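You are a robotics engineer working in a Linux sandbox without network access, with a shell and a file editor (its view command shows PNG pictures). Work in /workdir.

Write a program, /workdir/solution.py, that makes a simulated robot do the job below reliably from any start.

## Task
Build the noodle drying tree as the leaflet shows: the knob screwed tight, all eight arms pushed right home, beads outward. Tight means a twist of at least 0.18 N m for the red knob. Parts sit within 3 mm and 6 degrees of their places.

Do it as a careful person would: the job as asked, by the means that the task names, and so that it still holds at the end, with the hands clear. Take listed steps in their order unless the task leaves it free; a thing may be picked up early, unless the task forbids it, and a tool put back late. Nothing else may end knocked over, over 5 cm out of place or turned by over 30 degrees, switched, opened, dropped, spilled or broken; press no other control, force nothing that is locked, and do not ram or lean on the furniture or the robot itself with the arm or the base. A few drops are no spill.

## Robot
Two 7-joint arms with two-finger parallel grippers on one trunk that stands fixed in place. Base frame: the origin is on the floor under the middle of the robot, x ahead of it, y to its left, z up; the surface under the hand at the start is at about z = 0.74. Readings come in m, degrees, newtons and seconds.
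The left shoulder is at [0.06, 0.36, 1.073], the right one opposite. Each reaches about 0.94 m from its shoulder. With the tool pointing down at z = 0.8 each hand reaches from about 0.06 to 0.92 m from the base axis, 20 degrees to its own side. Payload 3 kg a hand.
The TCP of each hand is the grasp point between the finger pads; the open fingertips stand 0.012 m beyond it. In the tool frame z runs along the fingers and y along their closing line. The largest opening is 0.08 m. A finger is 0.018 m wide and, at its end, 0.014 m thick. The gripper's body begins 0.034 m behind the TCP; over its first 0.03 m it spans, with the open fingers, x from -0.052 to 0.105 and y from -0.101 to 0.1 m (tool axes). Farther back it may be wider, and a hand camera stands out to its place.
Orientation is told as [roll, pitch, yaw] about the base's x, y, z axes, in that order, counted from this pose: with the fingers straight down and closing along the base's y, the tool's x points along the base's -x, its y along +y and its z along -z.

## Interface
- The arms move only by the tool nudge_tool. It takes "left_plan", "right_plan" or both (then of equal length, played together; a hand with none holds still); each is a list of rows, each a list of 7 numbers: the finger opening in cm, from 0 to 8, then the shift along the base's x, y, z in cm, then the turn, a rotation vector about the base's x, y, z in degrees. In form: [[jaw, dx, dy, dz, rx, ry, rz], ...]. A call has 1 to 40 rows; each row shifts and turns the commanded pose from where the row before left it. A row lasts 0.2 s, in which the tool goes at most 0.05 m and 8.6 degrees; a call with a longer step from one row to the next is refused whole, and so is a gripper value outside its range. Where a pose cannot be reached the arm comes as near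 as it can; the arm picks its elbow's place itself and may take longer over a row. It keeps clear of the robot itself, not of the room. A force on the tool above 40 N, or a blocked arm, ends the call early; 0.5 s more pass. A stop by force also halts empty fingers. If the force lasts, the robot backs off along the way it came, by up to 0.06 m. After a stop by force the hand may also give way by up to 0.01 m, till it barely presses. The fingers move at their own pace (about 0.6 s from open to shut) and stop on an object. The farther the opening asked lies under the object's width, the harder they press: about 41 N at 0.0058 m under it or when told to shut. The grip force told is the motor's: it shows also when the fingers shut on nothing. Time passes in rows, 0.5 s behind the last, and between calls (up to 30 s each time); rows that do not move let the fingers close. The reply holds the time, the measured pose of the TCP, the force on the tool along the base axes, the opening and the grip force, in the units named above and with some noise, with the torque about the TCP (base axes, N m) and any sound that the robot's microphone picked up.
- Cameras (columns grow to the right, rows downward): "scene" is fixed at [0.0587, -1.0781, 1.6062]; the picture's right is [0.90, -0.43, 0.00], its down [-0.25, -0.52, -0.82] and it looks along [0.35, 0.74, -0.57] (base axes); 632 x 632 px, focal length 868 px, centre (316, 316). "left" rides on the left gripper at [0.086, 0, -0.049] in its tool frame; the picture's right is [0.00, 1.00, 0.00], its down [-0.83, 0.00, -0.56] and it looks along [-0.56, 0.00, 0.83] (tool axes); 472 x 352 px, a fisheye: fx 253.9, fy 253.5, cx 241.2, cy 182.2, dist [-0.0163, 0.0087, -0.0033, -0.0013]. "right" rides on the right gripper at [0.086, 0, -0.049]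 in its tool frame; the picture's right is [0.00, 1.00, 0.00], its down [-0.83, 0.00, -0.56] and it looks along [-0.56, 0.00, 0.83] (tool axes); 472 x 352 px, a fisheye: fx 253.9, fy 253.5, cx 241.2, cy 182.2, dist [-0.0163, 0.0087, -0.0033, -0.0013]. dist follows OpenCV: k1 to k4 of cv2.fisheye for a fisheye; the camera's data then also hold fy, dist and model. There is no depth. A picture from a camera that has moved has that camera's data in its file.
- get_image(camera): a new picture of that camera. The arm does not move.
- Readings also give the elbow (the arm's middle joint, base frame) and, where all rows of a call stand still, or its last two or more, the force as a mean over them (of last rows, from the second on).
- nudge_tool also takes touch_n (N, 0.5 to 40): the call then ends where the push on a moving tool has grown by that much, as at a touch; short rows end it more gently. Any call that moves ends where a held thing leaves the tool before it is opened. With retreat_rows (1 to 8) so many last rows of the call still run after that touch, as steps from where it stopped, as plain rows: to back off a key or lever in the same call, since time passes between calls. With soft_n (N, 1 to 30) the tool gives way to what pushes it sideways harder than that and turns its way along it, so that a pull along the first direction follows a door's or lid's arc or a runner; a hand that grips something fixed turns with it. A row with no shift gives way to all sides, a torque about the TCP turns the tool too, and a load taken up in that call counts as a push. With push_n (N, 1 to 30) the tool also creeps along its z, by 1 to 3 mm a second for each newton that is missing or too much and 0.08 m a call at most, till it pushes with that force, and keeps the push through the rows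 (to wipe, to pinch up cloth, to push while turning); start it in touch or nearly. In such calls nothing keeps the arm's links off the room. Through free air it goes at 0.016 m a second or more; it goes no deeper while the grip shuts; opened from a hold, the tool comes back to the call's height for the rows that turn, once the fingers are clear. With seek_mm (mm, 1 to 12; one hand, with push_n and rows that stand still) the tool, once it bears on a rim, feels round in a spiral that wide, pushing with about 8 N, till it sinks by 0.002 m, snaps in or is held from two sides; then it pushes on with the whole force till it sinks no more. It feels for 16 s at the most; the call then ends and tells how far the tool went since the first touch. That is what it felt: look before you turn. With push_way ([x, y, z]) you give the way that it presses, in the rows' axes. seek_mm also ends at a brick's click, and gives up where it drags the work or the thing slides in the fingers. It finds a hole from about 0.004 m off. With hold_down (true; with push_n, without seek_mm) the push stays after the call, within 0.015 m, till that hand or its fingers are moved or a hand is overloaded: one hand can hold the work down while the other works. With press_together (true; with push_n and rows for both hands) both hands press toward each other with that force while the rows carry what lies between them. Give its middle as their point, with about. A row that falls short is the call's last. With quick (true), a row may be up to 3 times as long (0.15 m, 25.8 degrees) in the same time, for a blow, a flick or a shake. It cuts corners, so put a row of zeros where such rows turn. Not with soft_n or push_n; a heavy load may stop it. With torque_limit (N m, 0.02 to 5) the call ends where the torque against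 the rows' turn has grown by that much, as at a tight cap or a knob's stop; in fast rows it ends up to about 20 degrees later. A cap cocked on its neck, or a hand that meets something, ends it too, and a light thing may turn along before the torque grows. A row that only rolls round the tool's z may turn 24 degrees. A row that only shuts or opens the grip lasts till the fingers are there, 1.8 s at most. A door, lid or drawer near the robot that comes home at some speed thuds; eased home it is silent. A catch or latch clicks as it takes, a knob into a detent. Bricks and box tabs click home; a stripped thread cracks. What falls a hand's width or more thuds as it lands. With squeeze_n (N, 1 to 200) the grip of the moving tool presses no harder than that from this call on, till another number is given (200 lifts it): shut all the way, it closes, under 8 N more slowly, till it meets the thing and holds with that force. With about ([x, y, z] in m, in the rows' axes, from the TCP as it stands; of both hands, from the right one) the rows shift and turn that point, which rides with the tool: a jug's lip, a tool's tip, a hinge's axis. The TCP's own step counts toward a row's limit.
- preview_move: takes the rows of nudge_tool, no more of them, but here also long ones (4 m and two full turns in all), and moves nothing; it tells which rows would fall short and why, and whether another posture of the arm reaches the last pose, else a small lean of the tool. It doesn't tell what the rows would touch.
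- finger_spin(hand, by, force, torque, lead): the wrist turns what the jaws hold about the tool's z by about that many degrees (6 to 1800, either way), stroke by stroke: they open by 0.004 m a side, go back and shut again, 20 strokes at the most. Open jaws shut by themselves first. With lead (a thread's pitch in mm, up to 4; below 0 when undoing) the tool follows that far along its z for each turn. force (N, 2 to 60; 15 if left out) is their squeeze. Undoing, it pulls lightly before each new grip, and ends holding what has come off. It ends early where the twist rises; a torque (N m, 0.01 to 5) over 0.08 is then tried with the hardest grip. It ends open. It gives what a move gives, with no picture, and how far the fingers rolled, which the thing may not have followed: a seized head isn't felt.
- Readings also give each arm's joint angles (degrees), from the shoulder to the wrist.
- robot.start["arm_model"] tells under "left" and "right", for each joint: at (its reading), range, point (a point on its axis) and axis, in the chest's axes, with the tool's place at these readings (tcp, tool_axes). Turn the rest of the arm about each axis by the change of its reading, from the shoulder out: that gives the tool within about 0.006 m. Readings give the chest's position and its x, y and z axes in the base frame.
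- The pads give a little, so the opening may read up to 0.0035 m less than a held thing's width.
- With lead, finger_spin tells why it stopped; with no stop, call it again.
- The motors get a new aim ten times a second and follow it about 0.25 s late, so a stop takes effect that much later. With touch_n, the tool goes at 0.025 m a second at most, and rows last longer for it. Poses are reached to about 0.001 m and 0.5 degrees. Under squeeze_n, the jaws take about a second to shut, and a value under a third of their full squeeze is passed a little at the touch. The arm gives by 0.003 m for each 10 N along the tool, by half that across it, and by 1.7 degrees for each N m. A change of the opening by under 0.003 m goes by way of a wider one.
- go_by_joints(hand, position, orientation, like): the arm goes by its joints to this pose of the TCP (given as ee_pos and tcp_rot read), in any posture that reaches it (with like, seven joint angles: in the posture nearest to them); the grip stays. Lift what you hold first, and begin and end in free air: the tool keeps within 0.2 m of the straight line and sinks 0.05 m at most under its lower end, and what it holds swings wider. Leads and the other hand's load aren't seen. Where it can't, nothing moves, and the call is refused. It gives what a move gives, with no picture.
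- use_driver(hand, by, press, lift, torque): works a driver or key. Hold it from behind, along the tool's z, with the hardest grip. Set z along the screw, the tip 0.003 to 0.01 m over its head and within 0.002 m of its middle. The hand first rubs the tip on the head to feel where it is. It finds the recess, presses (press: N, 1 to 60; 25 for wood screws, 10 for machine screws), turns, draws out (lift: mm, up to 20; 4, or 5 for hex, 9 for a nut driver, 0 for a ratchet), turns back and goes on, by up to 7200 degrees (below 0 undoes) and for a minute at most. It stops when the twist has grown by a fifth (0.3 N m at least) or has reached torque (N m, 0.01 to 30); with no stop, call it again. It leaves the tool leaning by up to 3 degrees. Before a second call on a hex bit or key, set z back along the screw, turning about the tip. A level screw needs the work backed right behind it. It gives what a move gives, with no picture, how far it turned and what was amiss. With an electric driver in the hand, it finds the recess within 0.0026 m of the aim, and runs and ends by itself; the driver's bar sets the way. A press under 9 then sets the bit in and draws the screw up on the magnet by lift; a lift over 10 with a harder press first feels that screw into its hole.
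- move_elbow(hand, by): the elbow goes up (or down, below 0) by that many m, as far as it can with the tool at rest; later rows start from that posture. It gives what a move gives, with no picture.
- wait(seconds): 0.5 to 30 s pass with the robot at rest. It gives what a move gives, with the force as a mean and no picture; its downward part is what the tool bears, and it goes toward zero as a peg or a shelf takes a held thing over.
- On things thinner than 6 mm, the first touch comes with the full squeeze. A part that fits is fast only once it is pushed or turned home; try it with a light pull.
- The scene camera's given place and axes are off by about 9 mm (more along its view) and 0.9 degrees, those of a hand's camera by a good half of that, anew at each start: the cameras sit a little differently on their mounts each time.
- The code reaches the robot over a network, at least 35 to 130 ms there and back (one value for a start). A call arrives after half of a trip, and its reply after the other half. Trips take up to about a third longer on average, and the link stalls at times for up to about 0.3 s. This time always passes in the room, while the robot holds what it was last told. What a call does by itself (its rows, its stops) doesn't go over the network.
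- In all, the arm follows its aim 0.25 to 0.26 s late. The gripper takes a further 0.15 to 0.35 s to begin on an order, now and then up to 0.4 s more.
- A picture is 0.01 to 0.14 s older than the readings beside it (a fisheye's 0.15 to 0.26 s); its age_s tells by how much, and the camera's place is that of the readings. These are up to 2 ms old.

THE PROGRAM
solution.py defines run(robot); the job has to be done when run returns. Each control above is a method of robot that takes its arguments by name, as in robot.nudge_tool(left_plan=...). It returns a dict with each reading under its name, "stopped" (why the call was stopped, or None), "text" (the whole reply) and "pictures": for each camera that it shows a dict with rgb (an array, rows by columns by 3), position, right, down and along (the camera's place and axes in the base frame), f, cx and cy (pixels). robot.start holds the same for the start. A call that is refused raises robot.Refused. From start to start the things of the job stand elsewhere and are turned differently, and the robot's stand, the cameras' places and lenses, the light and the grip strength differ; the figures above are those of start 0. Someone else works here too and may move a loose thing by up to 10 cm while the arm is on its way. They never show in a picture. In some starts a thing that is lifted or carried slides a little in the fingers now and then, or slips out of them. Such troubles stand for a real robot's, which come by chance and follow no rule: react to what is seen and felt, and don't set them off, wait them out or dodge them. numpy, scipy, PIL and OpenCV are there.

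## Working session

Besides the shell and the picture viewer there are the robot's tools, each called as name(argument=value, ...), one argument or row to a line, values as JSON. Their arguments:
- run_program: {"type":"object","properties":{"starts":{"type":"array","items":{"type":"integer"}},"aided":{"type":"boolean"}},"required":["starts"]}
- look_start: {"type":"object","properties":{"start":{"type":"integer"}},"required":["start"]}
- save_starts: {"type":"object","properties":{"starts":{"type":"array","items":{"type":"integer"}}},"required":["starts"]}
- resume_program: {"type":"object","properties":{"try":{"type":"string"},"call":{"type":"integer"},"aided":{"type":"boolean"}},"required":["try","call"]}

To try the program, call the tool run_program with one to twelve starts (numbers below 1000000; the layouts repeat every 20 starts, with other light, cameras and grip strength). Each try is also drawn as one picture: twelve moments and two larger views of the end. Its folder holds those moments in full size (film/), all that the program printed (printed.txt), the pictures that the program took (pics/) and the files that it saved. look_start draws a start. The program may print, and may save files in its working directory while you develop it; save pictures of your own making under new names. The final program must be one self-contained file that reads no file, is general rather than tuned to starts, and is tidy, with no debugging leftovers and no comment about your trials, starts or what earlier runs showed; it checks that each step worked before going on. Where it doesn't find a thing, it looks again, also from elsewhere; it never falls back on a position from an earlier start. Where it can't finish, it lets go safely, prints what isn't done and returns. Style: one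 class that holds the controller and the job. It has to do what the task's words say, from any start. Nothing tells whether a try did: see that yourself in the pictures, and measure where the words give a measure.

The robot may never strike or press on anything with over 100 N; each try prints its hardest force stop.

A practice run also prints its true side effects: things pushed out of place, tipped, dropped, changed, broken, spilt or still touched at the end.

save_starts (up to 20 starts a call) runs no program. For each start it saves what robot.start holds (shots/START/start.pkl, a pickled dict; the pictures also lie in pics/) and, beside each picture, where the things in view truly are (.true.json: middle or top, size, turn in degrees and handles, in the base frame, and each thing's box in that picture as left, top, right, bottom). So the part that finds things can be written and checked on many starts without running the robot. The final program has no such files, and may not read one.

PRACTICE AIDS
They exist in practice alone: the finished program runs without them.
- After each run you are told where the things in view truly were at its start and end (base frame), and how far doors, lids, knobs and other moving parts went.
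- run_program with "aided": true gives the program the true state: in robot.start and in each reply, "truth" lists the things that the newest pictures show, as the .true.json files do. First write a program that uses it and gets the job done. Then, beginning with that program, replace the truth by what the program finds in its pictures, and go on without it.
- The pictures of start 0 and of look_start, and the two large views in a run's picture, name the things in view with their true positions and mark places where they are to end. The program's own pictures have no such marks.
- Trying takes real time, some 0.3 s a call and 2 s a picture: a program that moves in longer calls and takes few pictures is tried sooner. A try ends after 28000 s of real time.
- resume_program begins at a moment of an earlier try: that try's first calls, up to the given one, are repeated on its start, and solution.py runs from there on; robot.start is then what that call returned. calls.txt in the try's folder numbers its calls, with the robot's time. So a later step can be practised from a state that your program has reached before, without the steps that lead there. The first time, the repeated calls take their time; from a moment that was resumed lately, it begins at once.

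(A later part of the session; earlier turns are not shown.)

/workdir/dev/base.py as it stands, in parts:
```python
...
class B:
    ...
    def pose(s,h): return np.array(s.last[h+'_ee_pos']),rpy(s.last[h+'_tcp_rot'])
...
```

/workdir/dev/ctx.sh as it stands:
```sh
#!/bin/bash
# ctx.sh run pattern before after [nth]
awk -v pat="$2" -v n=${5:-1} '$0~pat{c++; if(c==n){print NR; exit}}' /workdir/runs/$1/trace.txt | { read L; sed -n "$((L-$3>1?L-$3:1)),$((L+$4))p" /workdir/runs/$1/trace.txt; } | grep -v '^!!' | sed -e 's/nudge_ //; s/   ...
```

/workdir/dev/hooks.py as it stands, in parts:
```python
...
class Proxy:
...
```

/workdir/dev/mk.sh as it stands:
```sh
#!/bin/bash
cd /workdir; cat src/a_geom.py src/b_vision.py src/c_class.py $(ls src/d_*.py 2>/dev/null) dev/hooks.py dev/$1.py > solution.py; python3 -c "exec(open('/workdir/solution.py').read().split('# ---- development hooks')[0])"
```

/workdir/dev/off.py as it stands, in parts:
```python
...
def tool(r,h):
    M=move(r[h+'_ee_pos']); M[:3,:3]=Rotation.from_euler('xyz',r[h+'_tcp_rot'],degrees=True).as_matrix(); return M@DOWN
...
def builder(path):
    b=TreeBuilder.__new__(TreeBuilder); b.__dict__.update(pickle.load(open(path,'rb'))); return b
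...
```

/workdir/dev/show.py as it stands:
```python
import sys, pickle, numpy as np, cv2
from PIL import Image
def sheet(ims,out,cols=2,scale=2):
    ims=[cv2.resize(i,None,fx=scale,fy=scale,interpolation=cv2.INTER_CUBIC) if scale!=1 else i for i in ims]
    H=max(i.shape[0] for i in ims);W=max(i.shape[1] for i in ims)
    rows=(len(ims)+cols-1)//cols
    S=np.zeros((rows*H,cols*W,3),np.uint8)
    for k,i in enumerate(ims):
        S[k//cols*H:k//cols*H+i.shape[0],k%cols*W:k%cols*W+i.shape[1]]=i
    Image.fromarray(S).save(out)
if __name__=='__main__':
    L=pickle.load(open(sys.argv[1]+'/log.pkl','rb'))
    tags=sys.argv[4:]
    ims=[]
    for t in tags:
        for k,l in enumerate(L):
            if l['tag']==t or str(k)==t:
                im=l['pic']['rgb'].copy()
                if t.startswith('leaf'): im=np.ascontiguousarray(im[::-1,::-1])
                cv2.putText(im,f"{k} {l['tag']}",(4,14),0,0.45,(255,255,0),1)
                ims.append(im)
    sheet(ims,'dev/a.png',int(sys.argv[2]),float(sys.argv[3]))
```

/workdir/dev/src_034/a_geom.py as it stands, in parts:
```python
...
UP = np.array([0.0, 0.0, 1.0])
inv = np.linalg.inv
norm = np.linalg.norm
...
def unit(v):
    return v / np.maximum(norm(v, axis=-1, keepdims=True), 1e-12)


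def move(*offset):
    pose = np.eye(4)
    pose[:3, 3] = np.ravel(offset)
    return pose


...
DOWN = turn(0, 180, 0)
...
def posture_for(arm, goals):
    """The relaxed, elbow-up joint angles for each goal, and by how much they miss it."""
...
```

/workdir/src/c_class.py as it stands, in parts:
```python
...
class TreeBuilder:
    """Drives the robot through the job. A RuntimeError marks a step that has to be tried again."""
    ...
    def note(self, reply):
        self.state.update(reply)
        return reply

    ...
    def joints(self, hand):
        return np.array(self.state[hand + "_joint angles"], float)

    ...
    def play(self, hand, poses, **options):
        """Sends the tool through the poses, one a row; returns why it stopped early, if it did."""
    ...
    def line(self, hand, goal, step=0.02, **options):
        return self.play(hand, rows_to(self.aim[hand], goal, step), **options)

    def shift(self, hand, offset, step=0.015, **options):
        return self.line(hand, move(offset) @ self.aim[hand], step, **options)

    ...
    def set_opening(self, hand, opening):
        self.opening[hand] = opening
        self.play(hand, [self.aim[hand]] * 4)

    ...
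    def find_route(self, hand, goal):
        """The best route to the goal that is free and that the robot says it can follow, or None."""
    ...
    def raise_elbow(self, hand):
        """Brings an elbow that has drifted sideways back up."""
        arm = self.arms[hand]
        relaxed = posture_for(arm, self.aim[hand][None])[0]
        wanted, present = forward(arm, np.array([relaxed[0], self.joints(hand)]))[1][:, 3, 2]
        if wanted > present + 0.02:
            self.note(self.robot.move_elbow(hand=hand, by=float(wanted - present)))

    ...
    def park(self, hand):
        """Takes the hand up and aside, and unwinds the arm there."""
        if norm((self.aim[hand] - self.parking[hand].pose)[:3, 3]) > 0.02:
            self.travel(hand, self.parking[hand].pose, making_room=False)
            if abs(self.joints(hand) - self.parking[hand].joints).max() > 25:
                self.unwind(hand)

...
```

```bash
cd /workdir && cat dev/yw.py dev/lat2.py; python3 dev/lat.py 037 036 034 033
```

```text
exec(open('/workdir/dev/off.py').read())
import re
PIV=0.012
def rods(b,views,post):
    out=[]
    for hole in range(8):
        start=post@SEATS['hub']@hole_pose(hole)@move(0,0,PIV)@turn(0,1.9,0)
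        fit=fit_outline(FITTED_SHAPES['arm'],views,lambda x,v: inv(b.camera(v))@start@nudged(x)@move(0,0,-PIV),(0.1,2,3,3,0.1,0.1),(10,5,3,2))
        out.append([fit.values[1],fit.values[3],fit.values[2],fit.support])
    return np.array(out)
res=[]
for run in sorted(sum((glob.glob('/workdir/runs/'+p+'*') for p in sys.argv[1:]),[])):
    vs=sorted(glob.glob(run+'/v*.pkl')); name=run.split('/')[-1]
    if not vs or 'is built' not in open(run+'/printed.txt').read(): continue
    steps=sorted(glob.glob(run+'/step*.pkl'))
    if not steps: continue
    b=builder(steps[-1]); views=[vload(name,n,b) for n in range(len(vs)-3,len(vs)+1)]
    T=views[-1].raw['truth']; hub=[t for t in T if t['name']=='green hub'][0]; foot=[t for t in T if t['name']=='marble foot']
    post=b.post; y0=heading(post[:3,0]); ty=y0-wrap(y0-hub['yaw'],90)
    r=rods(b,views,post); d=np.degrees(r[:,0].mean()/26)
    post=post@yawed(d); r2=rods(b,views,post); d2=np.degrees(r2[:,0].mean()/26)
    fy=y0-wrap(y0-heading(b.foot[:3,0]),90)
    print(name.ljust(12),f"old {y0-ty:+.1f} roots {y0+d+d2-ty:+.1f} ({d2:+.1f}) foot {fy-ty:+.1f} footerr {wrap(fy-foot[0]['yaw'],90) if foot else 9:+.1f}",'y',r2[:,0],'sup',r2[:,3].min().round(2))
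    res.append([y0-ty,y0+d+d2-ty,fy-ty])
res=np.array(res); print(res.mean(0),res.std(0))
import sys,glob,pickle,re,numpy as np
def wrap(a,p=360): return (a+p/2)%p-p/2
run='/workdir/runs/'+sys.argv[1]
lines=open(run+'/trace.txt').read().splitlines()
ref=None; est=None; n=None; out=[]
for i,l in enumerate(lines):
    if l.startswith('plan_arm'): print(l[:75])
    m=re.search(r'picture (\d+) (\w)',l)
    if m and 'TRUE hub' in l:
        n=int(m[1]); v=pickle.load(open(f'{run}/v{n:03d}.pkl','rb')); T=v['truth']
        hub=[t for t in T if t['name']=='green hub'][0]; post=[t for t in T if t['name']=='square post']
        e=[re.search(r'x(-?[\d.]+) ',x)[1] for x in lines[i+1:i+4] if x.startswith('see_fitted hub')]
        if not e: continue
        arms=[t for t in T if t['name']=='drying arm' and .95<t['centre'][2]<.975]
        e=float(e[0]); y=e-wrap(e-hub['yaw'],90); ref=y if ref is None else ref
        s=''
        for t in sorted(arms,key=lambda t:(np.degrees(np.arctan2(*np.subtract(t['centre'],hub['centre'])[1::-1]))-ref+20)%360):
            d=np.subtract(t['centre'],hub['centre']); h=np.degrees(np.arctan2(d[1],d[0]))
            s+=f" {round((h-ref)/45)%8}:{np.radians(wrap(h-y,45))*83:+.1f}"
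        print(f"  v{n}{m[2]} w{v['read'][v['cam']+'_grip_width']*1000:.0f} true {y:.0f} est {e-y:+.1f} |",s)
033_start24  hub-foot    0 mean  0.4 true [-1.6 -0.9 -0.7 -0.4  0.5  1.5  2.3  2.5] own [-1.9 -1.7 -0.7  0.6  1.2  1.4  1.7  2.6] [-1.8  2.7] z {-2}
033_start26  hub-foot    1 mean -1.5 true [-2.4 -2.4 -2.2 -1.7 -1.2 -1.2 -1.  -0.2] own [-2.5 -2.4 -2.4 -2.  -1.4 -0.9 -0.4 -0.1] [-2.9 -0.5] z {-2}
033_start28  hub-foot    0 mean -1.3 true [-2.6 -1.9 -1.8 -1.7 -1.7 -0.5 -0.5  0.3] own [-2.1 -1.7 -1.5 -1.4 -1.3 -1.2 -1.2 -0.3] [-2.4 -0.6] z {-2}
033_start33  hub-foot    0 mean -0.3 true [-1.4 -0.7 -0.   0.   0.   0.   0.   0. ] own [-1.  -0.8 -0.6 -0.5 -0.5  0.1  0.4  0.7] [-1.2  0.4] z {-2}
033_start45  hub-foot    0 mean -0.9 true [-1.8 -1.4 -1.4 -1.  -1.  -0.2 -0.2 -0.2] own [-1.5 -1.4 -1.2 -1.  -0.7 -0.7 -0.4 -0.3] [-1.5 -0.3] z {-2}
034_start29  hub-foot   -1 mean  0.4 true [-1.3 -1.  -0.1 -0.1  0.5  0.9  1.   3.2] own [-1.7 -0.3 -0.1  0.   0.3  0.8  1.5  2.4] [-1.7  2.5] z {-2}
034_start32  hub-foot    0 mean -1.0 true [-1.6 -1.6 -1.3 -1.3 -1.3 -0.9 -0.3 -0.2] own [-1.9 -1.4 -1.2 -1.1 -0.9 -0.8 -0.6 -0.5] [-1.6 -0.2] z {-2}
036_start29  hub-foot   -1 mean  0.5 true [-1.  -0.1  0.2  0.5  0.5  0.9  1.   1.8] own [-0.6 -0.4 -0.   0.   0.2  1.   1.2  2.3] [-1.3  1.5] z {-2}
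036_start30  hub-foot    0 mean  0.1 true [-1.7 -1.7 -0.9  0.4  0.5  1.3  1.3  1.9] own [-2.1 -1.1 -0.7 -0.4 -0.2  1.7  1.8  2. ] [-1.7  2.4] z {-2}
036_start31  hub-foot    0 mean -0.7 true [-2.3 -0.9 -0.7 -0.7 -0.6 -0.3 -0.3  0.3] own [-1.8 -1.  -1.  -0.8 -0.7 -0.6 -0.1  0.3] [-1.7  0.4] z {-2}
037_start40  hub-foot    0 mean -1.1 true [-1.9 -1.4 -1.4 -1.3 -1.3 -1.3 -1.1  0.7] own [-2.7 -2.  -1.5 -0.7 -0.7 -0.7 -0.3 -0.3] [-1.9  0.4] z {-2}
037_start41  hub-foot    0 mean -0.7 true [-3.  -2.8 -1.7 -1.2  0.3  0.7  1.   1.6] own [-2.4 -2.2 -2.  -1.7 -0.6  0.6  1.5  1.5] [-2.8  1.1] z {-2}
037_start42  hub-foot    0 mean -0.9 true [-2.6 -2.6 -2.  -0.6 -0.6  0.1  0.1  1.4] own [-3.2 -1.7 -1.5 -1.1 -1.  -0.1  0.7  0.9] [-2.6  1.4] z {-2}
037_start43  hub-foot   -1 mean  0.7 true [-1.9 -1.8  0.1  0.4  1.   1.8  2.6  3.2] own [-1.5 -1.4 -0.5  0.6  0.8  1.5  2.7  3.1] [-1.7  2.8] z {-2}
037_start46  hub-foot    0 mean -0.6 true [-1.7 -1.7 -0.9 -0.7 -0.6 -0.1  0.3  0.5] own [-1.6 -1.2 -1.  -0.8 -0.6 -0.5 -0.1  0.8] [-2.1  0.4] z {-2}
037_start47  hub-foot   -1 mean -0.2 true [-0.7 -0.5 -0.3 -0.3 -0.1 -0.1 -0.1  0.2] own [-1.3 -0.8 -0.8 -0.2 -0.   0.4  0.5  0.5] [-0.9  0.9] z {-2}
037_start48  hub-foot    0 mean -1.3 true [-1.9 -1.9 -1.8 -1.7 -1.2 -0.7 -0.7 -0.5] own [-2.2 -1.7 -1.6 -1.6 -1.1 -1.  -0.8 -0.6] [-2.  -0.5] z {-2}
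037_start49  hub-foot   -1 mean  0.4 true [-0.4 -0.4 -0.1 -0.1 -0.1  0.9  1.8  1.8] own [-1.8 -0.7 -0.1  0.6  0.8  1.3  1.6  1.7] [-0.8  2.6] z {-2}
037_start50  hub-foot    0 mean -0.2 true [-1.7 -0.9 -0.7 -0.7 -0.1  0.4  0.5  1.9] own [-2.  -1.2 -0.6  0.1  0.1  0.4  0.5  1.2] [-1.6  1.6] z {-2}
152 [(1, 0.454), (1.5, 0.296), (2, 0.099), (2.5, 0.053), (3, 0.02)]
```

```bash
cd /workdir && grep -n "SETBACK" runs/037_start44/trace.txt | cut -c1-250 | head; Q=1 W=230 dev/ctx.sh 037_start44 SETBACK 30 4
```

```text
214:SETBACK Refused('it found no way there; nothing moved') ['fit_knob', 'carry_on', 'line_up', 'travel', 'unwind', 'call', '_answer']
217:SETBACK Refused('it found no way there; nothing moved') ['put_back', 'travel', 'unwind', 'call', '_answer']
220:SETBACK Refused('it found no way there; nothing moved') ['put_back', 'travel', 'unwind', 'call', '_answer']
223:SETBACK Refused('it found no way there; nothing moved') ['put_back', 'travel', 'unwind', 'call', '_answer']
226:SETBACK Refused('it found no way there; nothing moved') ['put_back', 'travel', 'unwind', 'call', '_answer']
229:SETBACK Refused('it found no way there; nothing moved') ['put_back', 'travel', 'unwind', 'call', '_answer']
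232:SETBACK Refused('it found no way there; nothing moved') ['put_back', 'travel', 'unwind', 'call', '_answer']
 #201 t313 r n5 p[ 294.6 -165. 1099.9] F[0.0, 0.5, 0.9] w0.0798 q[ 36 -51 6 159 -1 66 40] 
 #203 picture 37 right TH [ 325. -162.] 105.0 
 #205 t318 r n20 p[ 350.8 -180.6 1099.4] F[-0.5, 0.5, 0.0] w0.0798 q[ 72 -48 -37 148 -20 74 -84] 
 #206 t320 move_e r n0 p[ 350.5 -180.5 1099.5] F[-0.8, 0.4, 0.4] w0.0798 q[ 48 -39 -18 149 -4 70 -99] {'by': 0.03966247183072147} 
 #208 picture 38 right TH [ 325. -162.] 105.0 
refine foot sup 0.68 sh[0.73 0.7 0.07] sc 0.46 d[ 0.17 0.17 -0. 0. -0. 0.16] [ 325.7 -161.3 739.8]z[0. 0. 1.]x15.4 
see_foot True 
see_fitted hub True sup 0.95 sh[0.95] sc 0.27 d[-0. -0. -0.06 0.07 0.02 0. ] hub [ 325.2 -161.8 949.7]z[-0. -0. 1.]x15.1 
refine knob sup 0.08 sh[0.08] sc inf d[ 0.08 0.1 2.98 0.09 -0.06 0. ] [ 325.3 -161.8 993.7]z[-0. -0. 1.]x15.1 
see_knob None 
review ['post', 'hub'] False set() proud [] 
fit_upright DONE hub call 208 
STEP call 208 t321
choose_grip knob right grip [ 0.6 -0.6 22.9]z[-0.15 0.15 -0.98]x-45.0 seat 0 
 #210 t327 r n21 p[ 294.8 -530.5 823. ] F[0.2, -0.2, 0.3] w0.0557 q[ 40 -40 -95 163 -61 48 -130] 
 #212 t330 r n10 p[ 313.3 -522.9 1137.6] F[-0.5, -0.2, -1.0] w0.0557 q[ 25 -58 -42 141 -26 97 -134] 
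 #213 t333 go_by_ r n0 p[ 359.9 -500.3 1140.1] F[0.1, -0.8, -0.1] w0.0557 q[-17 -42 -6 146 -4 76 -21] 
unwind right 
 #215 t340 r n30 p[ 296.1 -529.8 822.4] F[-0.2, 0.2, 0.4] w0.0557 q[ 42 -20 -91 165 -39 34 -144] 
 #216 t341 move_e r n0 p[ 296.1 -529.5 822.4] F[0.8, -1.1, 0.4] w0.0557 q[ 35 -9 -77 167 -16 28 -160] {'by': 0.023894793110209367} 
 #219 picture 39 right TH [ 325. -162.] 105.0 
refine knob sup 0.96 sh[0.96] sc 0.14 d[-0.12 -0.1 -0.01 0. 0. -0.03] [ 294.4 -530. 739.8]z[ 0. -0. 1.]x-0.8 
 #220 t345 r n8 p[ 295.9 -530.5 791.1] F[0.2, -0.3, -1.3] w0.0557 q[ 77 -12 -122 165 -26 23 -153] {'tn': 6} 
 #221 t346 r n2 p[ 294.7 -530.9 790.1] F[-0.2, -0.4, 1.0] w0.0557 q[ 78 -12 -123 166 -28 22 -153] 
 #222 t349 r n9 p[ 294.1 -530.4 761.7] F[0.0, 0.2, -0.4] w0.0557 q[ 90 -19 -140 163 -43 19 -141] {'tn': 3} 
 #223 t351 r n4 p[ 294. -530.4 761.6] F[-0.1, 0.3, 0.1] w0.031 q[ 90 -19 -140 163 -43 19 -141] 
 #224 t352 r n7 p[ 293.9 -531.2 802.2] F[0.3, -0.6, -0.6] w0.031 q[ 68 -8 -111 167 -17 23 -160] 
 #226 t356 r n13 p[ 315.4 -521.9 1140.3] F[-0.5, 0.3, 0.5] w0.031 q[ 97 50 -144 141 24 96 -195] 
SETBACK Refused('it found no way there; nothing moved') ['fit_knob', 'carry_on', 'line_up', 'travel', 'unwind', 'call', '_answer']
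STEP call 227 t356
SETBACK Refused('it found no way there; nothing moved') ['put_back', 'travel', 'unwind', 'call', '_answer']
STEP call 228 t356
```

```bash
cd /workdir && python3 dev/yw.py 037 036 034 033 2>&1 | cut -c1-170; python3 dev/lat2.py 037_start43 | cut -c1-150
```

```text
033_start24  old +0.8 roots +0.1 (-0.0) foot +0.5 footerr +0.5 y [-0.56 -0.45  0.22  0.16  0.38 -0.04  0.1   0.14] sup 0.73
033_start26  old -0.3 roots -0.4 (+0.0) foot -0.3 footerr +0.7 y [ 0.18  0.1  -0.47 -0.06 -0.13 -0.05  0.31  0.13] sup 0.72
033_start28  old -0.9 roots -0.6 (+0.0) foot -0.1 footerr -0.1 y [ 0.06  0.33  0.28  0.13 -0.17  0.05 -0.27 -0.4 ] sup 0.75
033_start33  old -0.2 roots +0.1 (+0.0) foot +0.3 footerr +0.3 y [ 0.02  0.2  -0.2   0.34 -0.05 -0.24 -0.38  0.34] sup 0.7
033_start45  old -1.2 roots +0.1 (+0.1) foot +0.1 footerr +0.1 y [-0.14 -0.21  0.21 -0.07  0.62  0.11 -0.21 -0.11] sup 0.72
034_start29  old +0.3 roots +0.3 (+0.0) foot +0.2 footerr -0.8 y [ 0.02 -0.21 -0.16 -0.64  0.09  0.83  0.13 -0.06] sup 0.68
034_start32  old -0.7 roots -0.1 (+0.0) foot +0.3 footerr +0.3 y [-0.15 -0.13  0.16  0.34 -0.09  0.22 -0.04 -0.28] sup 0.74
036_start29  old +0.6 roots +0.8 (-0.0) foot +0.2 footerr -0.8 y [-0.12 -0.33 -0.51 -0.16  0.4   0.61  0.02  0.07] sup 0.72
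036_start30  old +0.3 roots +0.8 (+0.0) foot +0.1 footerr +0.1 y [-0.09  0.17  0.02 -0.11  0.08  0.12  0.04 -0.19] sup 0.76
036_start31  old -1.6 roots -0.2 (+0.0) foot +0.6 footerr +0.6 y [ 0.04  0.22 -0.12  0.17  0.01 -0.11 -0.36  0.28] sup 0.71
037_start40  old -1.3 roots +0.2 (+0.1) foot +0.6 footerr +0.6 y [ 0.37  0.15 -0.19 -0.21 -0.14 -0.09  0.21  0.09] sup 0.67
037_start41  old +0.1 roots -0.2 (-0.0) foot -0.1 footerr -0.1 y [-0.24 -0.36  0.07  0.01  0.33  0.1   0.14 -0.08] sup 0.69
037_start42  old -1.7 roots -0.4 (+0.0) foot -0.7 footerr -0.7 y [-0.13 -0.31  0.43  0.55  0.02 -0.18 -0.28 -0.01] sup 0.75
037_start43  old +2.5 roots +0.5 (-0.1) foot +0.6 footerr -0.4 y [ 0.25 -0.01  0.02  0.17  0.37 -0.62 -0.17 -0.24] sup 0.71
037_start46  old -0.4 roots +0.1 (+0.0) foot +0.6 footerr +0.6 y [ 0.04  0.32  0.03 -0.26 -0.13 -0.14  0.05  0.09] sup 0.71
037_start47  old +0.4 roots +0.3 (-0.0) foot +0.4 footerr -0.6 y [-0.24 -0.11  0.09 -0.15  0.13  0.14 -0.07  0.2 ] sup 0.74
037_start48  old -1.2 roots -0.0 (+0.0) foot +0.2 footerr +0.2 y [ 0.06 -0.14  0.2  -0.22  0.02  0.03  0.32 -0.2 ] sup 0.76
037_start49  old +2.1 roots +0.5 (-0.0) foot +0.9 footerr -0.1 y [-0.11  0.   -0.01  0.17  0.02 -0.25 -0.03  0.15] sup 0.77
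037_start50  old +0.3 roots +0.2 (+0.0) foot -0.1 footerr -0.1 y [-0.15  0.08  0.09  0.12  0.24 -0.16  0.07 -0.3 ] sup 0.78
[-0.11  0.11  0.22] [1.11 0.37 0.37]
  v38r w80 true 63 est +0.8 | 
  v40l w31 true 63 est -0.6 | 
  v41l w31 true 63 est -1.3 | 
  v43l w80 true 60 est +0.5 | 
plan_arm left hole 0 rod 0 grip [-3.8  0.  81.4]z[ 0.94  0.   -0.34]x180.0 
  v45l w9 true 60 est +0.5 | 
  v46l w9 true 60 est -0.3 | 
  v47l w9 true 61 est -1.3 |  0:-0.5
  v48l w22 true 61 est -1.3 |  0:-1.8
plan_arm left hole 1 rod 6 grip [-3.5  0.  82. ]z[ 0.87  0.   -0.5 ]x180.0 
  v50l w9 true 61 est -1.3 |  0:-1.8
  v51l w9 true 61 est -1.3 |  0:-1.8
  v52l w9 true 61 est -1.3 |  0:-0.5 1:-1.2
  v53l w22 true 61 est -1.3 |  0:-1.8 1:-1.9
plan_arm right hole 6 rod 3 grip [-3.7 -0.8 81.4]z[ 0.92  0.2  -0.34]x-168.
  v55r w9 true 61 est -1.3 |  0:-1.8 1:-1.9
  v56r w9 true 61 est -1.3 |  0:-1.8 1:-1.9
  v57r w9 true 61 est -1.3 |  0:-1.0 1:-0.9 6:-1.8
  v58r w22 true 61 est -1.3 |  0:-1.0 1:-0.9 6:-1.0
plan_arm left hole 7 rod 0 grip [-3.8  0.  81.4]z[ 0.94  0.   -0.34]x180.0 
  v60l w9 true 61 est -1.3 |  0:-1.0 1:-0.9 6:-1.0
  v61l w9 true 61 est +0.2 |  0:-1.0 1:-0.9 6:-1.0
  v62l w9 true 61 est +0.3 |  0:-1.0 1:-0.9 6:-1.0 7:+0.1
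  v63l w22 true 61 est +0.2 |  0:-1.0 1:-0.9 6:-1.8 7:-0.6
plan_arm left hole 4 rod 0 grip [-3.8  0.  81.4]z[ 0.94  0.   -0.34]x180.0 
  v65l w9 true 61 est +0.2 |  0:-1.0 1:-0.9 6:-1.8 7:-0.6
  v66l w9 true 61 est +0.7 |  0:-1.0 1:-0.9 6:-1.8 7:-0.6
  v67l w9 true 61 est +0.7 |  0:-1.0 1:-0.9 4:+1.3 6:-1.0 7:-0.9
  v68l w22 true 61 est +0.7 |  0:-1.8 1:-1.9 4:+2.2 6:+0.4 7:+0.1
plan_arm right hole 5 rod 1 grip [-3.8  0.  81.4]z[ 0.94  0.   -0.34]x180.0
  v70r w9 true 61 est +0.7 |  0:-1.8 1:-1.9 4:+2.2 6:+0.4 7:+0.1
  v71r w9 true 61 est +0.7 |  0:-1.8 1:-1.9 4:+2.2 6:+0.4 7:+0.1
  v72r w9 true 61 est +0.7 |  0:-1.0 1:-0.9 4:+1.8 5:+0.1 6:+0.4 7:+0.1
  v73r w22 true 61 est +0.7 |  0:-1.0 1:-1.9 4:+1.8 5:+1.0 6:+2.6 7:+0.1
plan_arm right hole 2 rod 1 grip [-3.8  0.  81.4]z[ 0.94  0.   -0.34]x180.0
  v75r w9 true 61 est +0.7 |  0:-1.0 1:-1.9 4:+1.8 5:+1.0 6:+2.6 7:+0.1
  v76r w9 true 61 est +0.7 |  0:-1.0 1:-1.9 4:+1.8 5:+1.0 6:+2.6 7:+0.1
  v77r w9 true 61 est +0.7 |  0:-1.0 1:-0.9 2:+1.8 4:+1.8 5:+0.1 6:+2.6 7:+0.3
  v78r w22 true 61 est +0.7 |  0:-1.8 1:-1.9 2:+0.4 4:+1.8 5:+1.0 6:+2.6 7:+0.1
plan_arm left hole 3 rod 0 grip [-3.8  0.  81.4]z[ 0.94  0.   -0.34]x180.0 
  v80l w9 true 61 est +0.7 |  0:-1.8 1:-1.9 2:+0.4 4:+1.8 5:+1.0 6:+2.6 7:+0.1
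  v81l w9 true 61 est +2.5 |  0:-1.8 1:-1.9 2:+0.4 4:+1.8 5:+1.0 6:+2.6 7:+0.1
  v82l w9 true 62 est +1.5 |  0:-2.4 1:-2.6 2:-1.0 3:+0.8 4:-0.2 5:-1.4 6:+1.2 7:-1.4
  v86l w80 true 61 est +2.5 |  0:-1.8 1:-1.9 2:+0.4 3:+3.2 4:+1.8 5:+1.0 6:+2.6 7:+0.1
```

```bash
cd /workdir && cat > dev/wu.py <<'E'
exec(open('/workdir/dev/off.py').read())
import re
rows=[]
for run in sorted(sum((glob.glob('/workdir/runs/'+p+'*') for p in sys.argv[1:]),[])):
    steps=sorted(glob.glob(run+'/step*.pkl'))
    if not steps: continue
    b=builder(steps[0])
    for f in sorted(glob.glob(run+'/v*.pkl')):
        l=pickle.load(open(f,'rb')); h=l['cam']; T=tool(l['read'],h); q=np.array(l['read'][h+'_joint angles'])
        p=posture_for(b.arms[h],T[None])[0][0]
        rows.append([h=='left',*q,*p,norm((T[:3,3]-b.arms[h].points[0])[:2])])
R=np.array(rows); np.save('/workdir/dev/wu.npy',R); print(b.arms['left'].low,b.arms['left'].high,b.arms['right'].low,b.arms['right'].high)
q,p=R[:,1:8],R[:,8:15]
print('rows: predicted q7; cols predicted q4; max|q3| (n)')
for a in range(-210,120,30):
    s=f'{a:5d}'
    for lo,hi in ((0,110),(110,130),(130,145),(145,155),(155,162),(162,180)):
        m=(p[:,6]>=a)&(p[:,6]<a+30)&(p[:,3]>=lo)&(p[:,3]<hi)
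        s+=f"  {np.median(abs(q[m,2])):3.0f}/{abs(q[m,2]).max():3.0f}({m.sum():3d})" if m.any() else ' '*14
    print(s)
l=pickle.load(open('/workdir/runs/037_start44/v039.pkl','rb')); b=builder(sorted(glob.glob('/workdir/runs/037_start44/step*.pkl'))[0]); print(posture_for(b.arms['right'],tool(l['read'],'right')[None]))
E
python3 dev/wu.py 03
```

```text
[-164.  -99. -164.    6. -164.  -33. -209.] [164.  99. 164. 174. 164. 179. 119.] [-164.  -99. -164.    6. -164.  -33. -209.] [164.  99. 164. 174. 164. 179. 119.]
rows: predicted q7; cols predicted q4; max|q3| (n)
 -210   32/ 64( 64)   20/ 46( 21)    4/ 20(  4)   15/ 15(  2)    6/ 13(  9)   31/ 40(  7)
 -180   27/ 58( 93)   22/ 52( 40)   18/ 47(  5)   15/ 29(  3)                 29/ 79( 35)
 -150   24/ 54(109)   19/ 52( 54)   15/ 30( 15)   15/126( 10)    3/ 17( 10)   25/ 40(  6)
 -120   29/ 70(114)   22/ 48( 96)   30/ 59( 44)   19/ 46( 37)   29/ 29(  1)   26/ 27(  2)
  -90   24/ 62(182)   29/ 68(109)   25/ 44( 34)   24/ 30(  9)   11/ 28(  8)   15/ 26( 10)
  -60   24/ 52(224)   24/ 49( 86)   19/ 47( 41)   11/ 40(  6)   36/ 38(  6)              
  -30   14/ 59(230)   13/ 42( 78)   13/ 46( 51)    9/ 46( 42)   12/ 28( 14)   13/ 20(  2)
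    0   18/ 61(777)   22/ 59(218)   11/ 68(614)   13/ 61( 82)   15/ 55( 55)   16/ 42( 18)
   30   15/ 49(290)   23/ 69(102)   24/ 51( 72)   14/ 57( 13)   17/ 50( 25)   11/ 11(  1)
   60   16/ 39(214)   16/ 95( 92)   15/ 36( 42)   11/ 38( 26)   17/ 49( 16)    7/  8(  2)
   90    7/ 38(116)   14/ 66( 34)   10/ 38(  7)   22/ 35( 15)   42/ 43( 24)   17/ 30(  4)
(array([[ -28.03,   -2.54,   -8.21,  167.43,    3.51,   27.17, -173.51]]), array([0.]))
```

```bash
cd /workdir && cp -r src dev/src_037 && cat > dev/r11.py <<'E'
def run(robot):
    r = Proxy(robot); b = TreeBuilder(r); h = 'right'; arm = b.arms[h]; par = b.parking[h]
    l = _pk.load(open('/workdir/runs/037_start44/v039.pkl', 'rb'))['read']
    goal = move(l[h+'_ee_pos']); goal[:3, :3] = Rotation.from_euler('xyz', l[h+'_tcp_rot'], degrees=True).as_matrix(); goal = goal @ DOWN
    b.park('left'); b.park(h)
    def gbj(pose, like, name):
        try:
            k = dict(like=list(map(float, like))) if like is not None else {}
            t = b.state['time_s']
            b.note(r.go_by_joints(hand=h, position=pose[:3, 3].tolist(), orientation=Rotation.from_matrix((pose @ inv(DOWN))[:3, :3]).as_euler('xyz', degrees=True).tolist(), **k)); b.aim[h] = pose
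            print('  ', name, 'ok', b.joints(h).round(), round(b.state['time_s'] - t, 1)); return True
        except r.Refused as e: print('  ', name, 'refused', e); return False
    def wind():
        b.opening[h] = .056
        b.play(h, b.find_route(h, goal)); b.raise_elbow(h); b.shift(h, -.06 * UP, .004, touch_n=3); b.shift(h, .04 * UP, .008)
        print('low', b.joints(h).round())
        high = b.aim[h].copy(); high[:3, 3] += (par.pose - high)[:3, 3] * [.3, .3, 1]
        print(b.play(h, b.find_route(h, high)), 'high', b.joints(h).round())
    def roomy(d):
        p = b.aim[h].copy(); s = arm.points[0]; p[:2, 3] = s[:2] + d * unit(p[:2, 3] - s[:2]); print('  roomy', d, b.line(h, p, .03), b.joints(h).round(), 'relaxed', posture_for(arm, p[None])[0][0].round())
    for way in 'BCDEA':
        wind()
        if gbj(par.pose, par.joints, 'plain'): continue
        if way == 'A': gbj(par.pose, None, 'any')
        if way == 'B': gbj(b.aim[h], posture_for(arm, b.aim[h][None])[0][0], 'inplace')
        if way == 'C': roomy(.45)
        if way == 'D': roomy(.55)
        if way == 'E':
            print('  roll', b.line(h, par.pose, .03), b.joints(h).round())
        if not gbj(par.pose, par.joints, 'then'):
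            roomy(.55); gbj(b.aim[h], posture_for(arm, b.aim[h][None])[0][0], 'inplace')
            if not gbj(par.pose, par.joints, 'finally'): return
E
dev/mk.sh r11
```

```text
(no output)
```

run_program(
  starts=[44],
  aided=true,
)

```text
start 44: the program ran to its end; ended at 115 s after 44 calls; force stops 0; side effects: none; picture: runs/040_start44/film.png
truly, at the start (base frame, m): marble foot middle [0.325, -0.162, 0.767], turned -165.0 degrees; square post middle [0.658, 0.083, 0.752], turned 59.0 degrees; green hub middle [0.542, -0.271, 0.759], turned 109.0 degrees; drying arm middle [0.339, 0.225, 0.763], turned -79.0 degrees; drying arm middle [0.347, 0.186, 0.763], turned -79.0 degrees; drying arm middle [0.354, 0.148, 0.763], turned -79.0 degrees; drying arm middle [0.362, 0.111, 0.763], turned -79.0 degrees; drying arm middle [0.338, -0.342, 0.763], turned -108.0 degrees; drying arm middle [0.326, -0.38, 0.763], turned -108.0 degrees; drying arm middle [0.315, -0.416, 0.763], turned -108.0 degrees; drying arm middle [0.304, -0.451, 0.763], turned -108.0 degrees; red knob middle [0.295, -0.53, 0.757], turned -179.0 degrees; notched rest middle [0.356, 0.169, 0.751], turned -79.0 degrees; leaflet middle [0.772, -0.281, 0.873], turned -99.0 degrees; notched rest middle [0.326, -0.399, 0.751], turned -108.0 degrees
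truly, at the end (base frame, m): marble foot middle [0.325, -0.162, 0.767], turned -165.0 degrees; square post middle [0.658, 0.083, 0.752], turned 59.0 degrees; green hub middle [0.542, -0.271, 0.759], turned 109.0 degrees; drying arm middle [0.339, 0.225, 0.763], turned -79.0 degrees; drying arm middle [0.347, 0.186, 0.763], turned -79.0 degrees; drying arm middle [0.354, 0.148, 0.763], turned -79.0 degrees; drying arm middle [0.362, 0.111, 0.763], turned -79.0 degrees; drying arm middle [0.338, -0.342, 0.763], turned -108.0 degrees; drying arm middle [0.326, -0.38, 0.763], turned -108.0 degrees; drying arm middle [0.315, -0.416, 0.763], turned -108.0 degrees; drying arm middle [0.304, -0.451, 0.763], turned -108.0 degrees; red knob middle [0.295, -0.53, 0.757], turned -179.0 degrees; notched rest middle [0.326, -0.399, 0.751], turned -108.0 degrees
low [  69.   -8. -112.  166.  -18.   23. -159.]
None high [  10.  -49.  -33.  142.  -17.   92. -144.]
   plain ok [-18. -42.  -6. 146.  -4.  76. -21.] 3.7
low [  69.   -8. -112.  166.  -18.   24. -159.]
None high [  10.  -49.  -33.  142.  -18.   92. -144.]
   plain ok [-18. -42.  -6. 146.  -4.  76. -22.] 3.6
low [  69.   -8. -112.  167.  -16.   23. -160.]
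None high [  97.   51. -144.  141.   24.   96. -195.]
   plain ok [-17. -42.  -6. 146.  -4.  76. -21.] 5.7
low [  70.   -8. -112.  167.  -16.   23. -160.]
None high [  98.   50. -145.  141.   23.   96. -194.]
   plain ok [-17. -42.  -6. 146.  -5.  76. -21.] 5.7
low [  69.   -9. -112.  166.  -19.   24. -158.]
None high [  10.  -49.  -33.  142.  -18.   92. -144.]
   plain ok [-18. -42.  -6. 146.  -4.  76. -21.] 3.6
```

```bash
cd /workdir && python3 - <<'E'
s=open('dev/r11.py').read()
s=s.replace("""        b.opening[h] = .056
        b.play(h, b.find_route(h, goal)); b.raise_elbow(h); b.shift(h, -.06 * UP, .004, touch_n=3); b.shift(h, .04 * UP, .008)
""","""        if b.opening[h]: b.opening[h] = .056
        b.play(h, b.find_route(h, goal)); b.raise_elbow(h); b.shift(h, [-.0015, -.001, -.06], .004, touch_n=3); b.set_opening(h, 0); b.shift(h, .04 * UP, .008)
""").replace("print('low', b.joints(h).round())","print('low', b.joints(h).round(), b.state[h+'_grip_width'])").replace("for way in 'BCDEA':","for way in 'BBCCDDEEAA':")
open('dev/r11.py','w').write(s)
E
dev/mk.sh r11
```

```text
(no output)
```

run_program(
  starts=[44],
  aided=true,
)

```text
start 44: the program ran to its end; ended at 242 s after 94 calls; force stops 0; side effects: none; picture: runs/041_start44/film.png
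truly, at the start (base frame, m): marble foot middle [0.325, -0.162, 0.767], turned -165.0 degrees; square post middle [0.658, 0.083, 0.752], turned 59.0 degrees; green hub middle [0.542, -0.271, 0.759], turned 109.0 degrees; drying arm middle [0.339, 0.225, 0.763], turned -79.0 degrees; drying arm middle [0.347, 0.186, 0.763], turned -79.0 degrees; drying arm middle [0.354, 0.148, 0.763], turned -79.0 degrees; drying arm middle [0.362, 0.111, 0.763], turned -79.0 degrees; drying arm middle [0.338, -0.342, 0.763], turned -108.0 degrees; drying arm middle [0.326, -0.38, 0.763], turned -108.0 degrees; drying arm middle [0.315, -0.416, 0.763], turned -108.0 degrees; drying arm middle [0.304, -0.451, 0.763], turned -108.0 degrees; red knob middle [0.295, -0.53, 0.757], turned -179.0 degrees; notched rest middle [0.356, 0.169, 0.751], turned -79.0 degrees; leaflet middle [0.772, -0.281, 0.873], turned -99.0 degrees; notched rest middle [0.326, -0.399, 0.751], turned -108.0 degrees
truly, at the end (base frame, m): marble foot middle [0.325, -0.162, 0.767], turned -165.0 degrees; square post middle [0.658, 0.083, 0.752], turned 59.0 degrees; green hub middle [0.542, -0.271, 0.759], turned 109.0 degrees; drying arm middle [0.339, 0.225, 0.763], turned -79.0 degrees; drying arm middle [0.347, 0.186, 0.763], turned -79.0 degrees; drying arm middle [0.354, 0.148, 0.763], turned -79.0 degrees; drying arm middle [0.362, 0.111, 0.763], turned -79.0 degrees; drying arm middle [0.338, -0.342, 0.763], turned -108.0 degrees; drying arm middle [0.326, -0.38, 0.763], turned -108.0 degrees; drying arm middle [0.315, -0.416, 0.763], turned -108.0 degrees; drying arm middle [0.304, -0.451, 0.763], turned -108.0 degrees; red knob middle [0.369, -0.531, 0.757], turned -172.0 degrees; notched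 rest middle [0.326, -0.399, 0.751], turned -108.0 degrees
low [  68.   -8. -111.  167.  -17.   24. -160.] 0.0
None high [  97.   51. -144.  141.   23.   96. -195.]
   plain ok [-18. -42.  -6. 146.  -4.  76. -21.] 6.4
low [  69.   -8. -112.  167.  -16.   24. -161.] 0.0
None high [  98.   50. -145.  141.   23.   96. -195.]
   plain ok [-17. -42.  -6. 146.  -4.  76. -21.] 7.2
low [  72.   -8. -115.  166.  -16.   23. -161.] 0.0
None high [  97.   51. -144.  141.   24.   96. -195.]
   plain ok [-18. -42.  -6. 146.  -4.  75. -21.] 5.4
low [  65.  -11. -110.  166.  -24.   25. -155.] 0.0
None high [  10.  -49.  -33.  142.  -17.   92. -144.]
   plain ok [-18. -42.  -6. 146.  -4.  76. -21.] 3.7
low [  66.   -8. -110.  167.  -18.   24. -159.] 0.0
None high [  11.  -48.  -34.  141.  -18.   92. -144.]
   plain ok [-18. -42.  -5. 146.  -4.  76. -21.] 3.6
low [  68.   -8. -112.  166.  -18.   24. -159.] 0.0
None high [  10.  -48.  -33.  141.  -17.   93. -144.]
   plain ok [-18. -42.  -5. 146.  -4.  76. -22.] 3.6
low [  69.   -8. -112.  167.  -17.   24. -160.] 0.0
None high [  97.   51. -144.  141.   24.   96. -195.]
   plain ok [-17. -42.  -6. 146.  -4.  76. -21.] 6.0
low [  65.  -10. -109.  166.  -21.   24. -157.] 0.0
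None high [   9.  -49.  -32.  142.  -17.   92. -145.]
   plain ok [-18. -42.  -6. 146.  -4.  76. -21.] 3.7
low [  68.   -9. -112.  166.  -19.   24. -158.] 0.0
None high [  10.  -48.  -33.  142.  -17.   92. -144.]
   plain ok [-18. -42.  -5. 146.  -4.  76. -21.] 3.7
low [  69.   -9. -112.  166.  -19.   24. -159.] 0.0
None high [  97.   51. -144.  141.   24.   96. -196.]
   plain ok [-17. -42.  -6. 146.  -4.  76. -21.] 5.4
```

```bash
cd /workdir && python3 - <<'E'
s=open('dev/r11.py').read()
s=s.replace("""        if b.opening[h]: b.opening[h] = .056
        b.play(h, b.find_route(h, goal)); b.raise_elbow(h); b.shift(h, [-.0015, -.001, -.06], .004, touch_n=3); b.set_opening(h, 0); b.shift(h, .04 * UP, .008)
""","""        b.play(h, b.find_route(h, goal)); b.raise_elbow(h); b.shift(h, [-.0015, -.001, -.058], .004, touch_n=3); b.shift(h, .04 * UP, .008)
""").replace("    for way in 'BBCCDDEEAA':","""    b.opening[h] = .056
    g = goal.copy()
    for _ in range(3):
        b.play(h, b.find_route(h, g)); r.get_image(camera=h); k = [t for t in r.truth if t['name'] == 'red knob']
        if k: g[:2, 3] = k[0]['centre'][:2]
    b.shift(h, -.06 * UP, .004, touch_n=3); b.set_opening(h, 0); b.shift(h, .06 * UP, .008)
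    for way in 'BBCCDDEEAA':""")
open('dev/r11.py','w').write(s)
E
dev/mk.sh r11
```

```text
(no output)
```

run_program(
  starts=[44],
  aided=true,
)

```text
start 44: the program crashed; ended at 29 s after 21 calls; force stops 0; side effects: noodle knob is still touched; picture: runs/042_start44/film.png
truly, at the start (base frame, m): marble foot middle [0.325, -0.162, 0.767], turned -165.0 degrees; square post middle [0.658, 0.083, 0.752], turned 59.0 degrees; green hub middle [0.542, -0.271, 0.759], turned 109.0 degrees; drying arm middle [0.339, 0.225, 0.763], turned -79.0 degrees; drying arm middle [0.347, 0.186, 0.763], turned -79.0 degrees; drying arm middle [0.354, 0.148, 0.763], turned -79.0 degrees; drying arm middle [0.362, 0.111, 0.763], turned -79.0 degrees; drying arm middle [0.338, -0.342, 0.763], turned -108.0 degrees; drying arm middle [0.326, -0.38, 0.763], turned -108.0 degrees; drying arm middle [0.315, -0.416, 0.763], turned -108.0 degrees; drying arm middle [0.304, -0.451, 0.763], turned -108.0 degrees; red knob middle [0.295, -0.53, 0.757], turned -179.0 degrees; notched rest middle [0.356, 0.169, 0.751], turned -79.0 degrees; leaflet middle [0.772, -0.281, 0.873], turned -99.0 degrees; notched rest middle [0.326, -0.399, 0.751], turned -108.0 degrees
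truly, at the end (base frame, m): marble foot middle [0.325, -0.162, 0.767], turned -165.0 degrees; square post middle [0.658, 0.083, 0.752], turned 59.0 degrees; green hub middle [0.542, -0.271, 0.759], turned 109.0 degrees; drying arm middle [0.339, 0.225, 0.763], turned -79.0 degrees; drying arm middle [0.347, 0.186, 0.763], turned -79.0 degrees; drying arm middle [0.354, 0.148, 0.763], turned -79.0 degrees; drying arm middle [0.362, 0.111, 0.763], turned -79.0 degrees; drying arm middle [0.338, -0.342, 0.763], turned -108.0 degrees; drying arm middle [0.326, -0.38, 0.763], turned -108.0 degrees; drying arm middle [0.315, -0.416, 0.763], turned -108.0 degrees; drying arm middle [0.304, -0.451, 0.763], turned -108.0 degrees; red knob middle [0.295, -0.532, 0.799], turned -179.0 degrees; notched rest middle [0.326, -0.399, 0.751], turned -108.0 degrees
low [  68.   -7. -110.  166.  -14.   24. -162.] 0.031
Traceback (most recent call last):
  File "solution.py", line 1800, in run
    wind()
    ~~~~^^
  File "solution.py", line 1790, in wind
    print(b.play(h, b.find_route(h, high)), 'high', b.joints(h).round())
          ~~~~~~^^^^^^^^^^^^^^^^^^^^^^^^^^
  File "solution.py", line 716, in play
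    for first in range(0, len(poses), 40):
                          ~~~^^^^^^^
TypeError: object of type 'NoneType' has no len()
```

```bash
cd /workdir && grep -c preview runs/042_start44/trace.txt; tail -12 runs/042_start44/trace.txt | cut -c1-260; sed -i "s/print(b.play(h, b.find_route(h, high)), 'high'/print(b.line(h, high, .03), 'high'/" dev/r11.py && dev/mk.sh r11
```

```text
0
  #11 picture 2 right 
  #13 t14 nudge_ r n2 p[ 295.8 -530.3  822.8] F[-0.4, -0.3, 0.1] w0.0558 q[  36  -10  -79  167  -20   28 -158]   
  #14 picture 3 right 
  #15 t18 nudge_ r n17 p[ 295.2 -530.2  761.7] F[-0.9, 0.0, -0.5] w0.0558 q[  90  -20 -140  162  -43   20 -142] {'touch_n': 3}  
  #16 t20 nudge_ r n4 p[ 295.1 -530.2  761.7] F[-0.4, -0.5, -0.3] w0.031 q[  90  -20 -140  162  -43   20 -142]   
  #17 t22 nudge_ r n9 p[ 294.1 -530.1  823. ] F[-0.1, 0.3, -0.2] w0.031 q[  33   -9  -76  167  -17   28 -160]   
  #19 t23 nudge_ r n3 p[ 294.8 -530.2  822.9] F[-0.4, 1.1, -1.0] w0.031 q[  34   -9  -76  167  -16   28 -160]   
  #20 t27 nudge_ r n16 p[ 294.4 -531.5  763.4] F[0.8, 0.2, -0.5] w0.031 q[  90  -19 -139  163  -41   20 -143] {'touch_n': 3}  
  #21 t29 nudge_ r n7 p[ 295.1 -532.3  804.2] F[-0.2, -1.0, 0.0] w0.031 q[  68   -7 -110  166  -14   24 -162]   
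route_costs r n5 worst 58.6 cost 37.2 (0.0s)
route_costs r n21 worst 65.0 cost 42.5 (0.0s)
route_costs r n42 worst 65.0 cost 42.5 (0.0s)
```

run_program(
  starts=[44],
  aided=true,
)

```text
start 44: the program ran to its end; ended at 236 s after 105 calls; force stops 0; side effects: noodle knob is still touched; picture: runs/043_start44/film.png
truly, at the start (base frame, m): marble foot middle [0.325, -0.162, 0.767], turned -165.0 degrees; square post middle [0.658, 0.083, 0.752], turned 59.0 degrees; green hub middle [0.542, -0.271, 0.759], turned 109.0 degrees; drying arm middle [0.339, 0.225, 0.763], turned -79.0 degrees; drying arm middle [0.347, 0.186, 0.763], turned -79.0 degrees; drying arm middle [0.354, 0.148, 0.763], turned -79.0 degrees; drying arm middle [0.362, 0.111, 0.763], turned -79.0 degrees; drying arm middle [0.338, -0.342, 0.763], turned -108.0 degrees; drying arm middle [0.326, -0.38, 0.763], turned -108.0 degrees; drying arm middle [0.315, -0.416, 0.763], turned -108.0 degrees; drying arm middle [0.304, -0.451, 0.763], turned -108.0 degrees; red knob middle [0.295, -0.53, 0.757], turned -179.0 degrees; notched rest middle [0.356, 0.169, 0.751], turned -79.0 degrees; leaflet middle [0.772, -0.281, 0.873], turned -99.0 degrees; notched rest middle [0.326, -0.399, 0.751], turned -108.0 degrees
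truly, at the end (base frame, m): marble foot middle [0.325, -0.162, 0.767], turned -165.0 degrees; square post middle [0.658, 0.083, 0.752], turned 59.0 degrees; green hub middle [0.542, -0.271, 0.759], turned 109.0 degrees; drying arm middle [0.339, 0.225, 0.763], turned -79.0 degrees; drying arm middle [0.347, 0.186, 0.763], turned -79.0 degrees; drying arm middle [0.354, 0.148, 0.763], turned -79.0 degrees; drying arm middle [0.362, 0.111, 0.763], turned -79.0 degrees; drying arm middle [0.338, -0.342, 0.763], turned -108.0 degrees; drying arm middle [0.326, -0.38, 0.763], turned -108.0 degrees; drying arm middle [0.315, -0.416, 0.763], turned -108.0 degrees; drying arm middle [0.304, -0.451, 0.763], turned -108.0 degrees; red knob middle [0.36, -0.5, 1.125], turned 57.0 degrees; notched rest middle [0.326, -0.399, 0.751], turned -108.0 degrees
 -144.  141.   23.   96. -195.]
   plain refused it found no way there; nothing moved
   inplace refused it found no way there; nothing moved
   then refused it found no way there; nothing moved
  roomy 0.55 None [  85.  -13. -112.   99.   -8.   88. -159.] relaxed [ -26.    6.   -7.   99.    3.   87. -168.]
   inplace refused it found no way there; nothing moved
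   finally ok [-17. -42.  -6. 146.  -4.  76. -21.] 4.5
low [  70.   -6. -112.  167.  -12.   24. -164.] 0.031
None high [  98.   50. -145.  141.   24.   96. -195.]
   plain refused it found no way there; nothing moved
  roomy 0.45 None [  84.   22. -126.  119.   18.   87. -182.] relaxed [ -25.  -12.   -8.  120.    1.   84. -167.]
   then refused it found no way there; nothing moved
  roomy 0.55 None [  85.  -13. -112.   99.   -8.   88. -159.] relaxed [ -26.    6.   -7.   99.    3.   87. -168.]
   inplace refused it found no way there; nothing moved
   finally ok [-17. -42.  -6. 146.  -4.  76. -21.] 4.5
low [  70.   -6. -111.  167.  -12.   24. -163.] 0.031
None high [  97.   50. -144.  141.   23.   96. -195.]
   plain refused it found no way there; nothing moved
  roomy 0.45 None [  84.   22. -126.  119.   18.   88. -182.] relaxed [ -25.  -12.   -8.  120.    1.   84. -167.]
   then refused it found no way there; nothing moved
  roomy 0.55 None [  85.  -14. -112.   99.   -9.   88. -159.] relaxed [ -26.    6.   -7.   99.    3.   87. -168.]
   inplace refused it found no way there; nothing moved
   finally ok [-17. -42.  -6. 146.  -4.  76. -21.] 4.5
low [  62.   -8. -105.  167.  -16.   24. -160.] 0.0309
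None high [   9.  -48.  -33.  142.  -17.   92. -144.]
   plain ok [-18. -42.  -6. 146.  -4.  76. -21.] 3.6
low [  49.   -6.  -91.  167.  -12.   26. -163.] 0.0307
None high [   9.  -48.  -32.  142.  -17.   93. -145.]
   plain ok [-18. -42.  -6. 146.  -4.  76. -21.] 3.7
low [  41.   -6.  -83.  167.  -12.   26. -163.] 0.0304
None high [  11.  -49.  -33.  142.  -18.   93. -144.]
   plain ok [-18. -42.  -6. 146.  -4.  76. -22.] 3.6
low [  46.   -4.  -85.  167.   -6.   25. -167.] 0.0303
None high [  10.  -49.  -33.  142.  -17.   92. -144.]
   plain ok [-17. -42.  -6. 146.  -4.  76. -21.] 3.7
low [  51.   -6.  -93.  167.  -12.   26. -163.] 0.0303
None high [   9.  -48.  -33.  142.  -17.   92. -145.]
   plain ok [-18. -42.  -6. 146.  -4.  76. -21.] 3.7
low [  51.   -5.  -92.  167.   -8.   25. -166.] 0.0307
None high [   8.  -48.  -32.  142.  -16.   92. -145.]
   plain ok [-18. -42.  -6. 146.  -4.  76. -21.] 3.6
```

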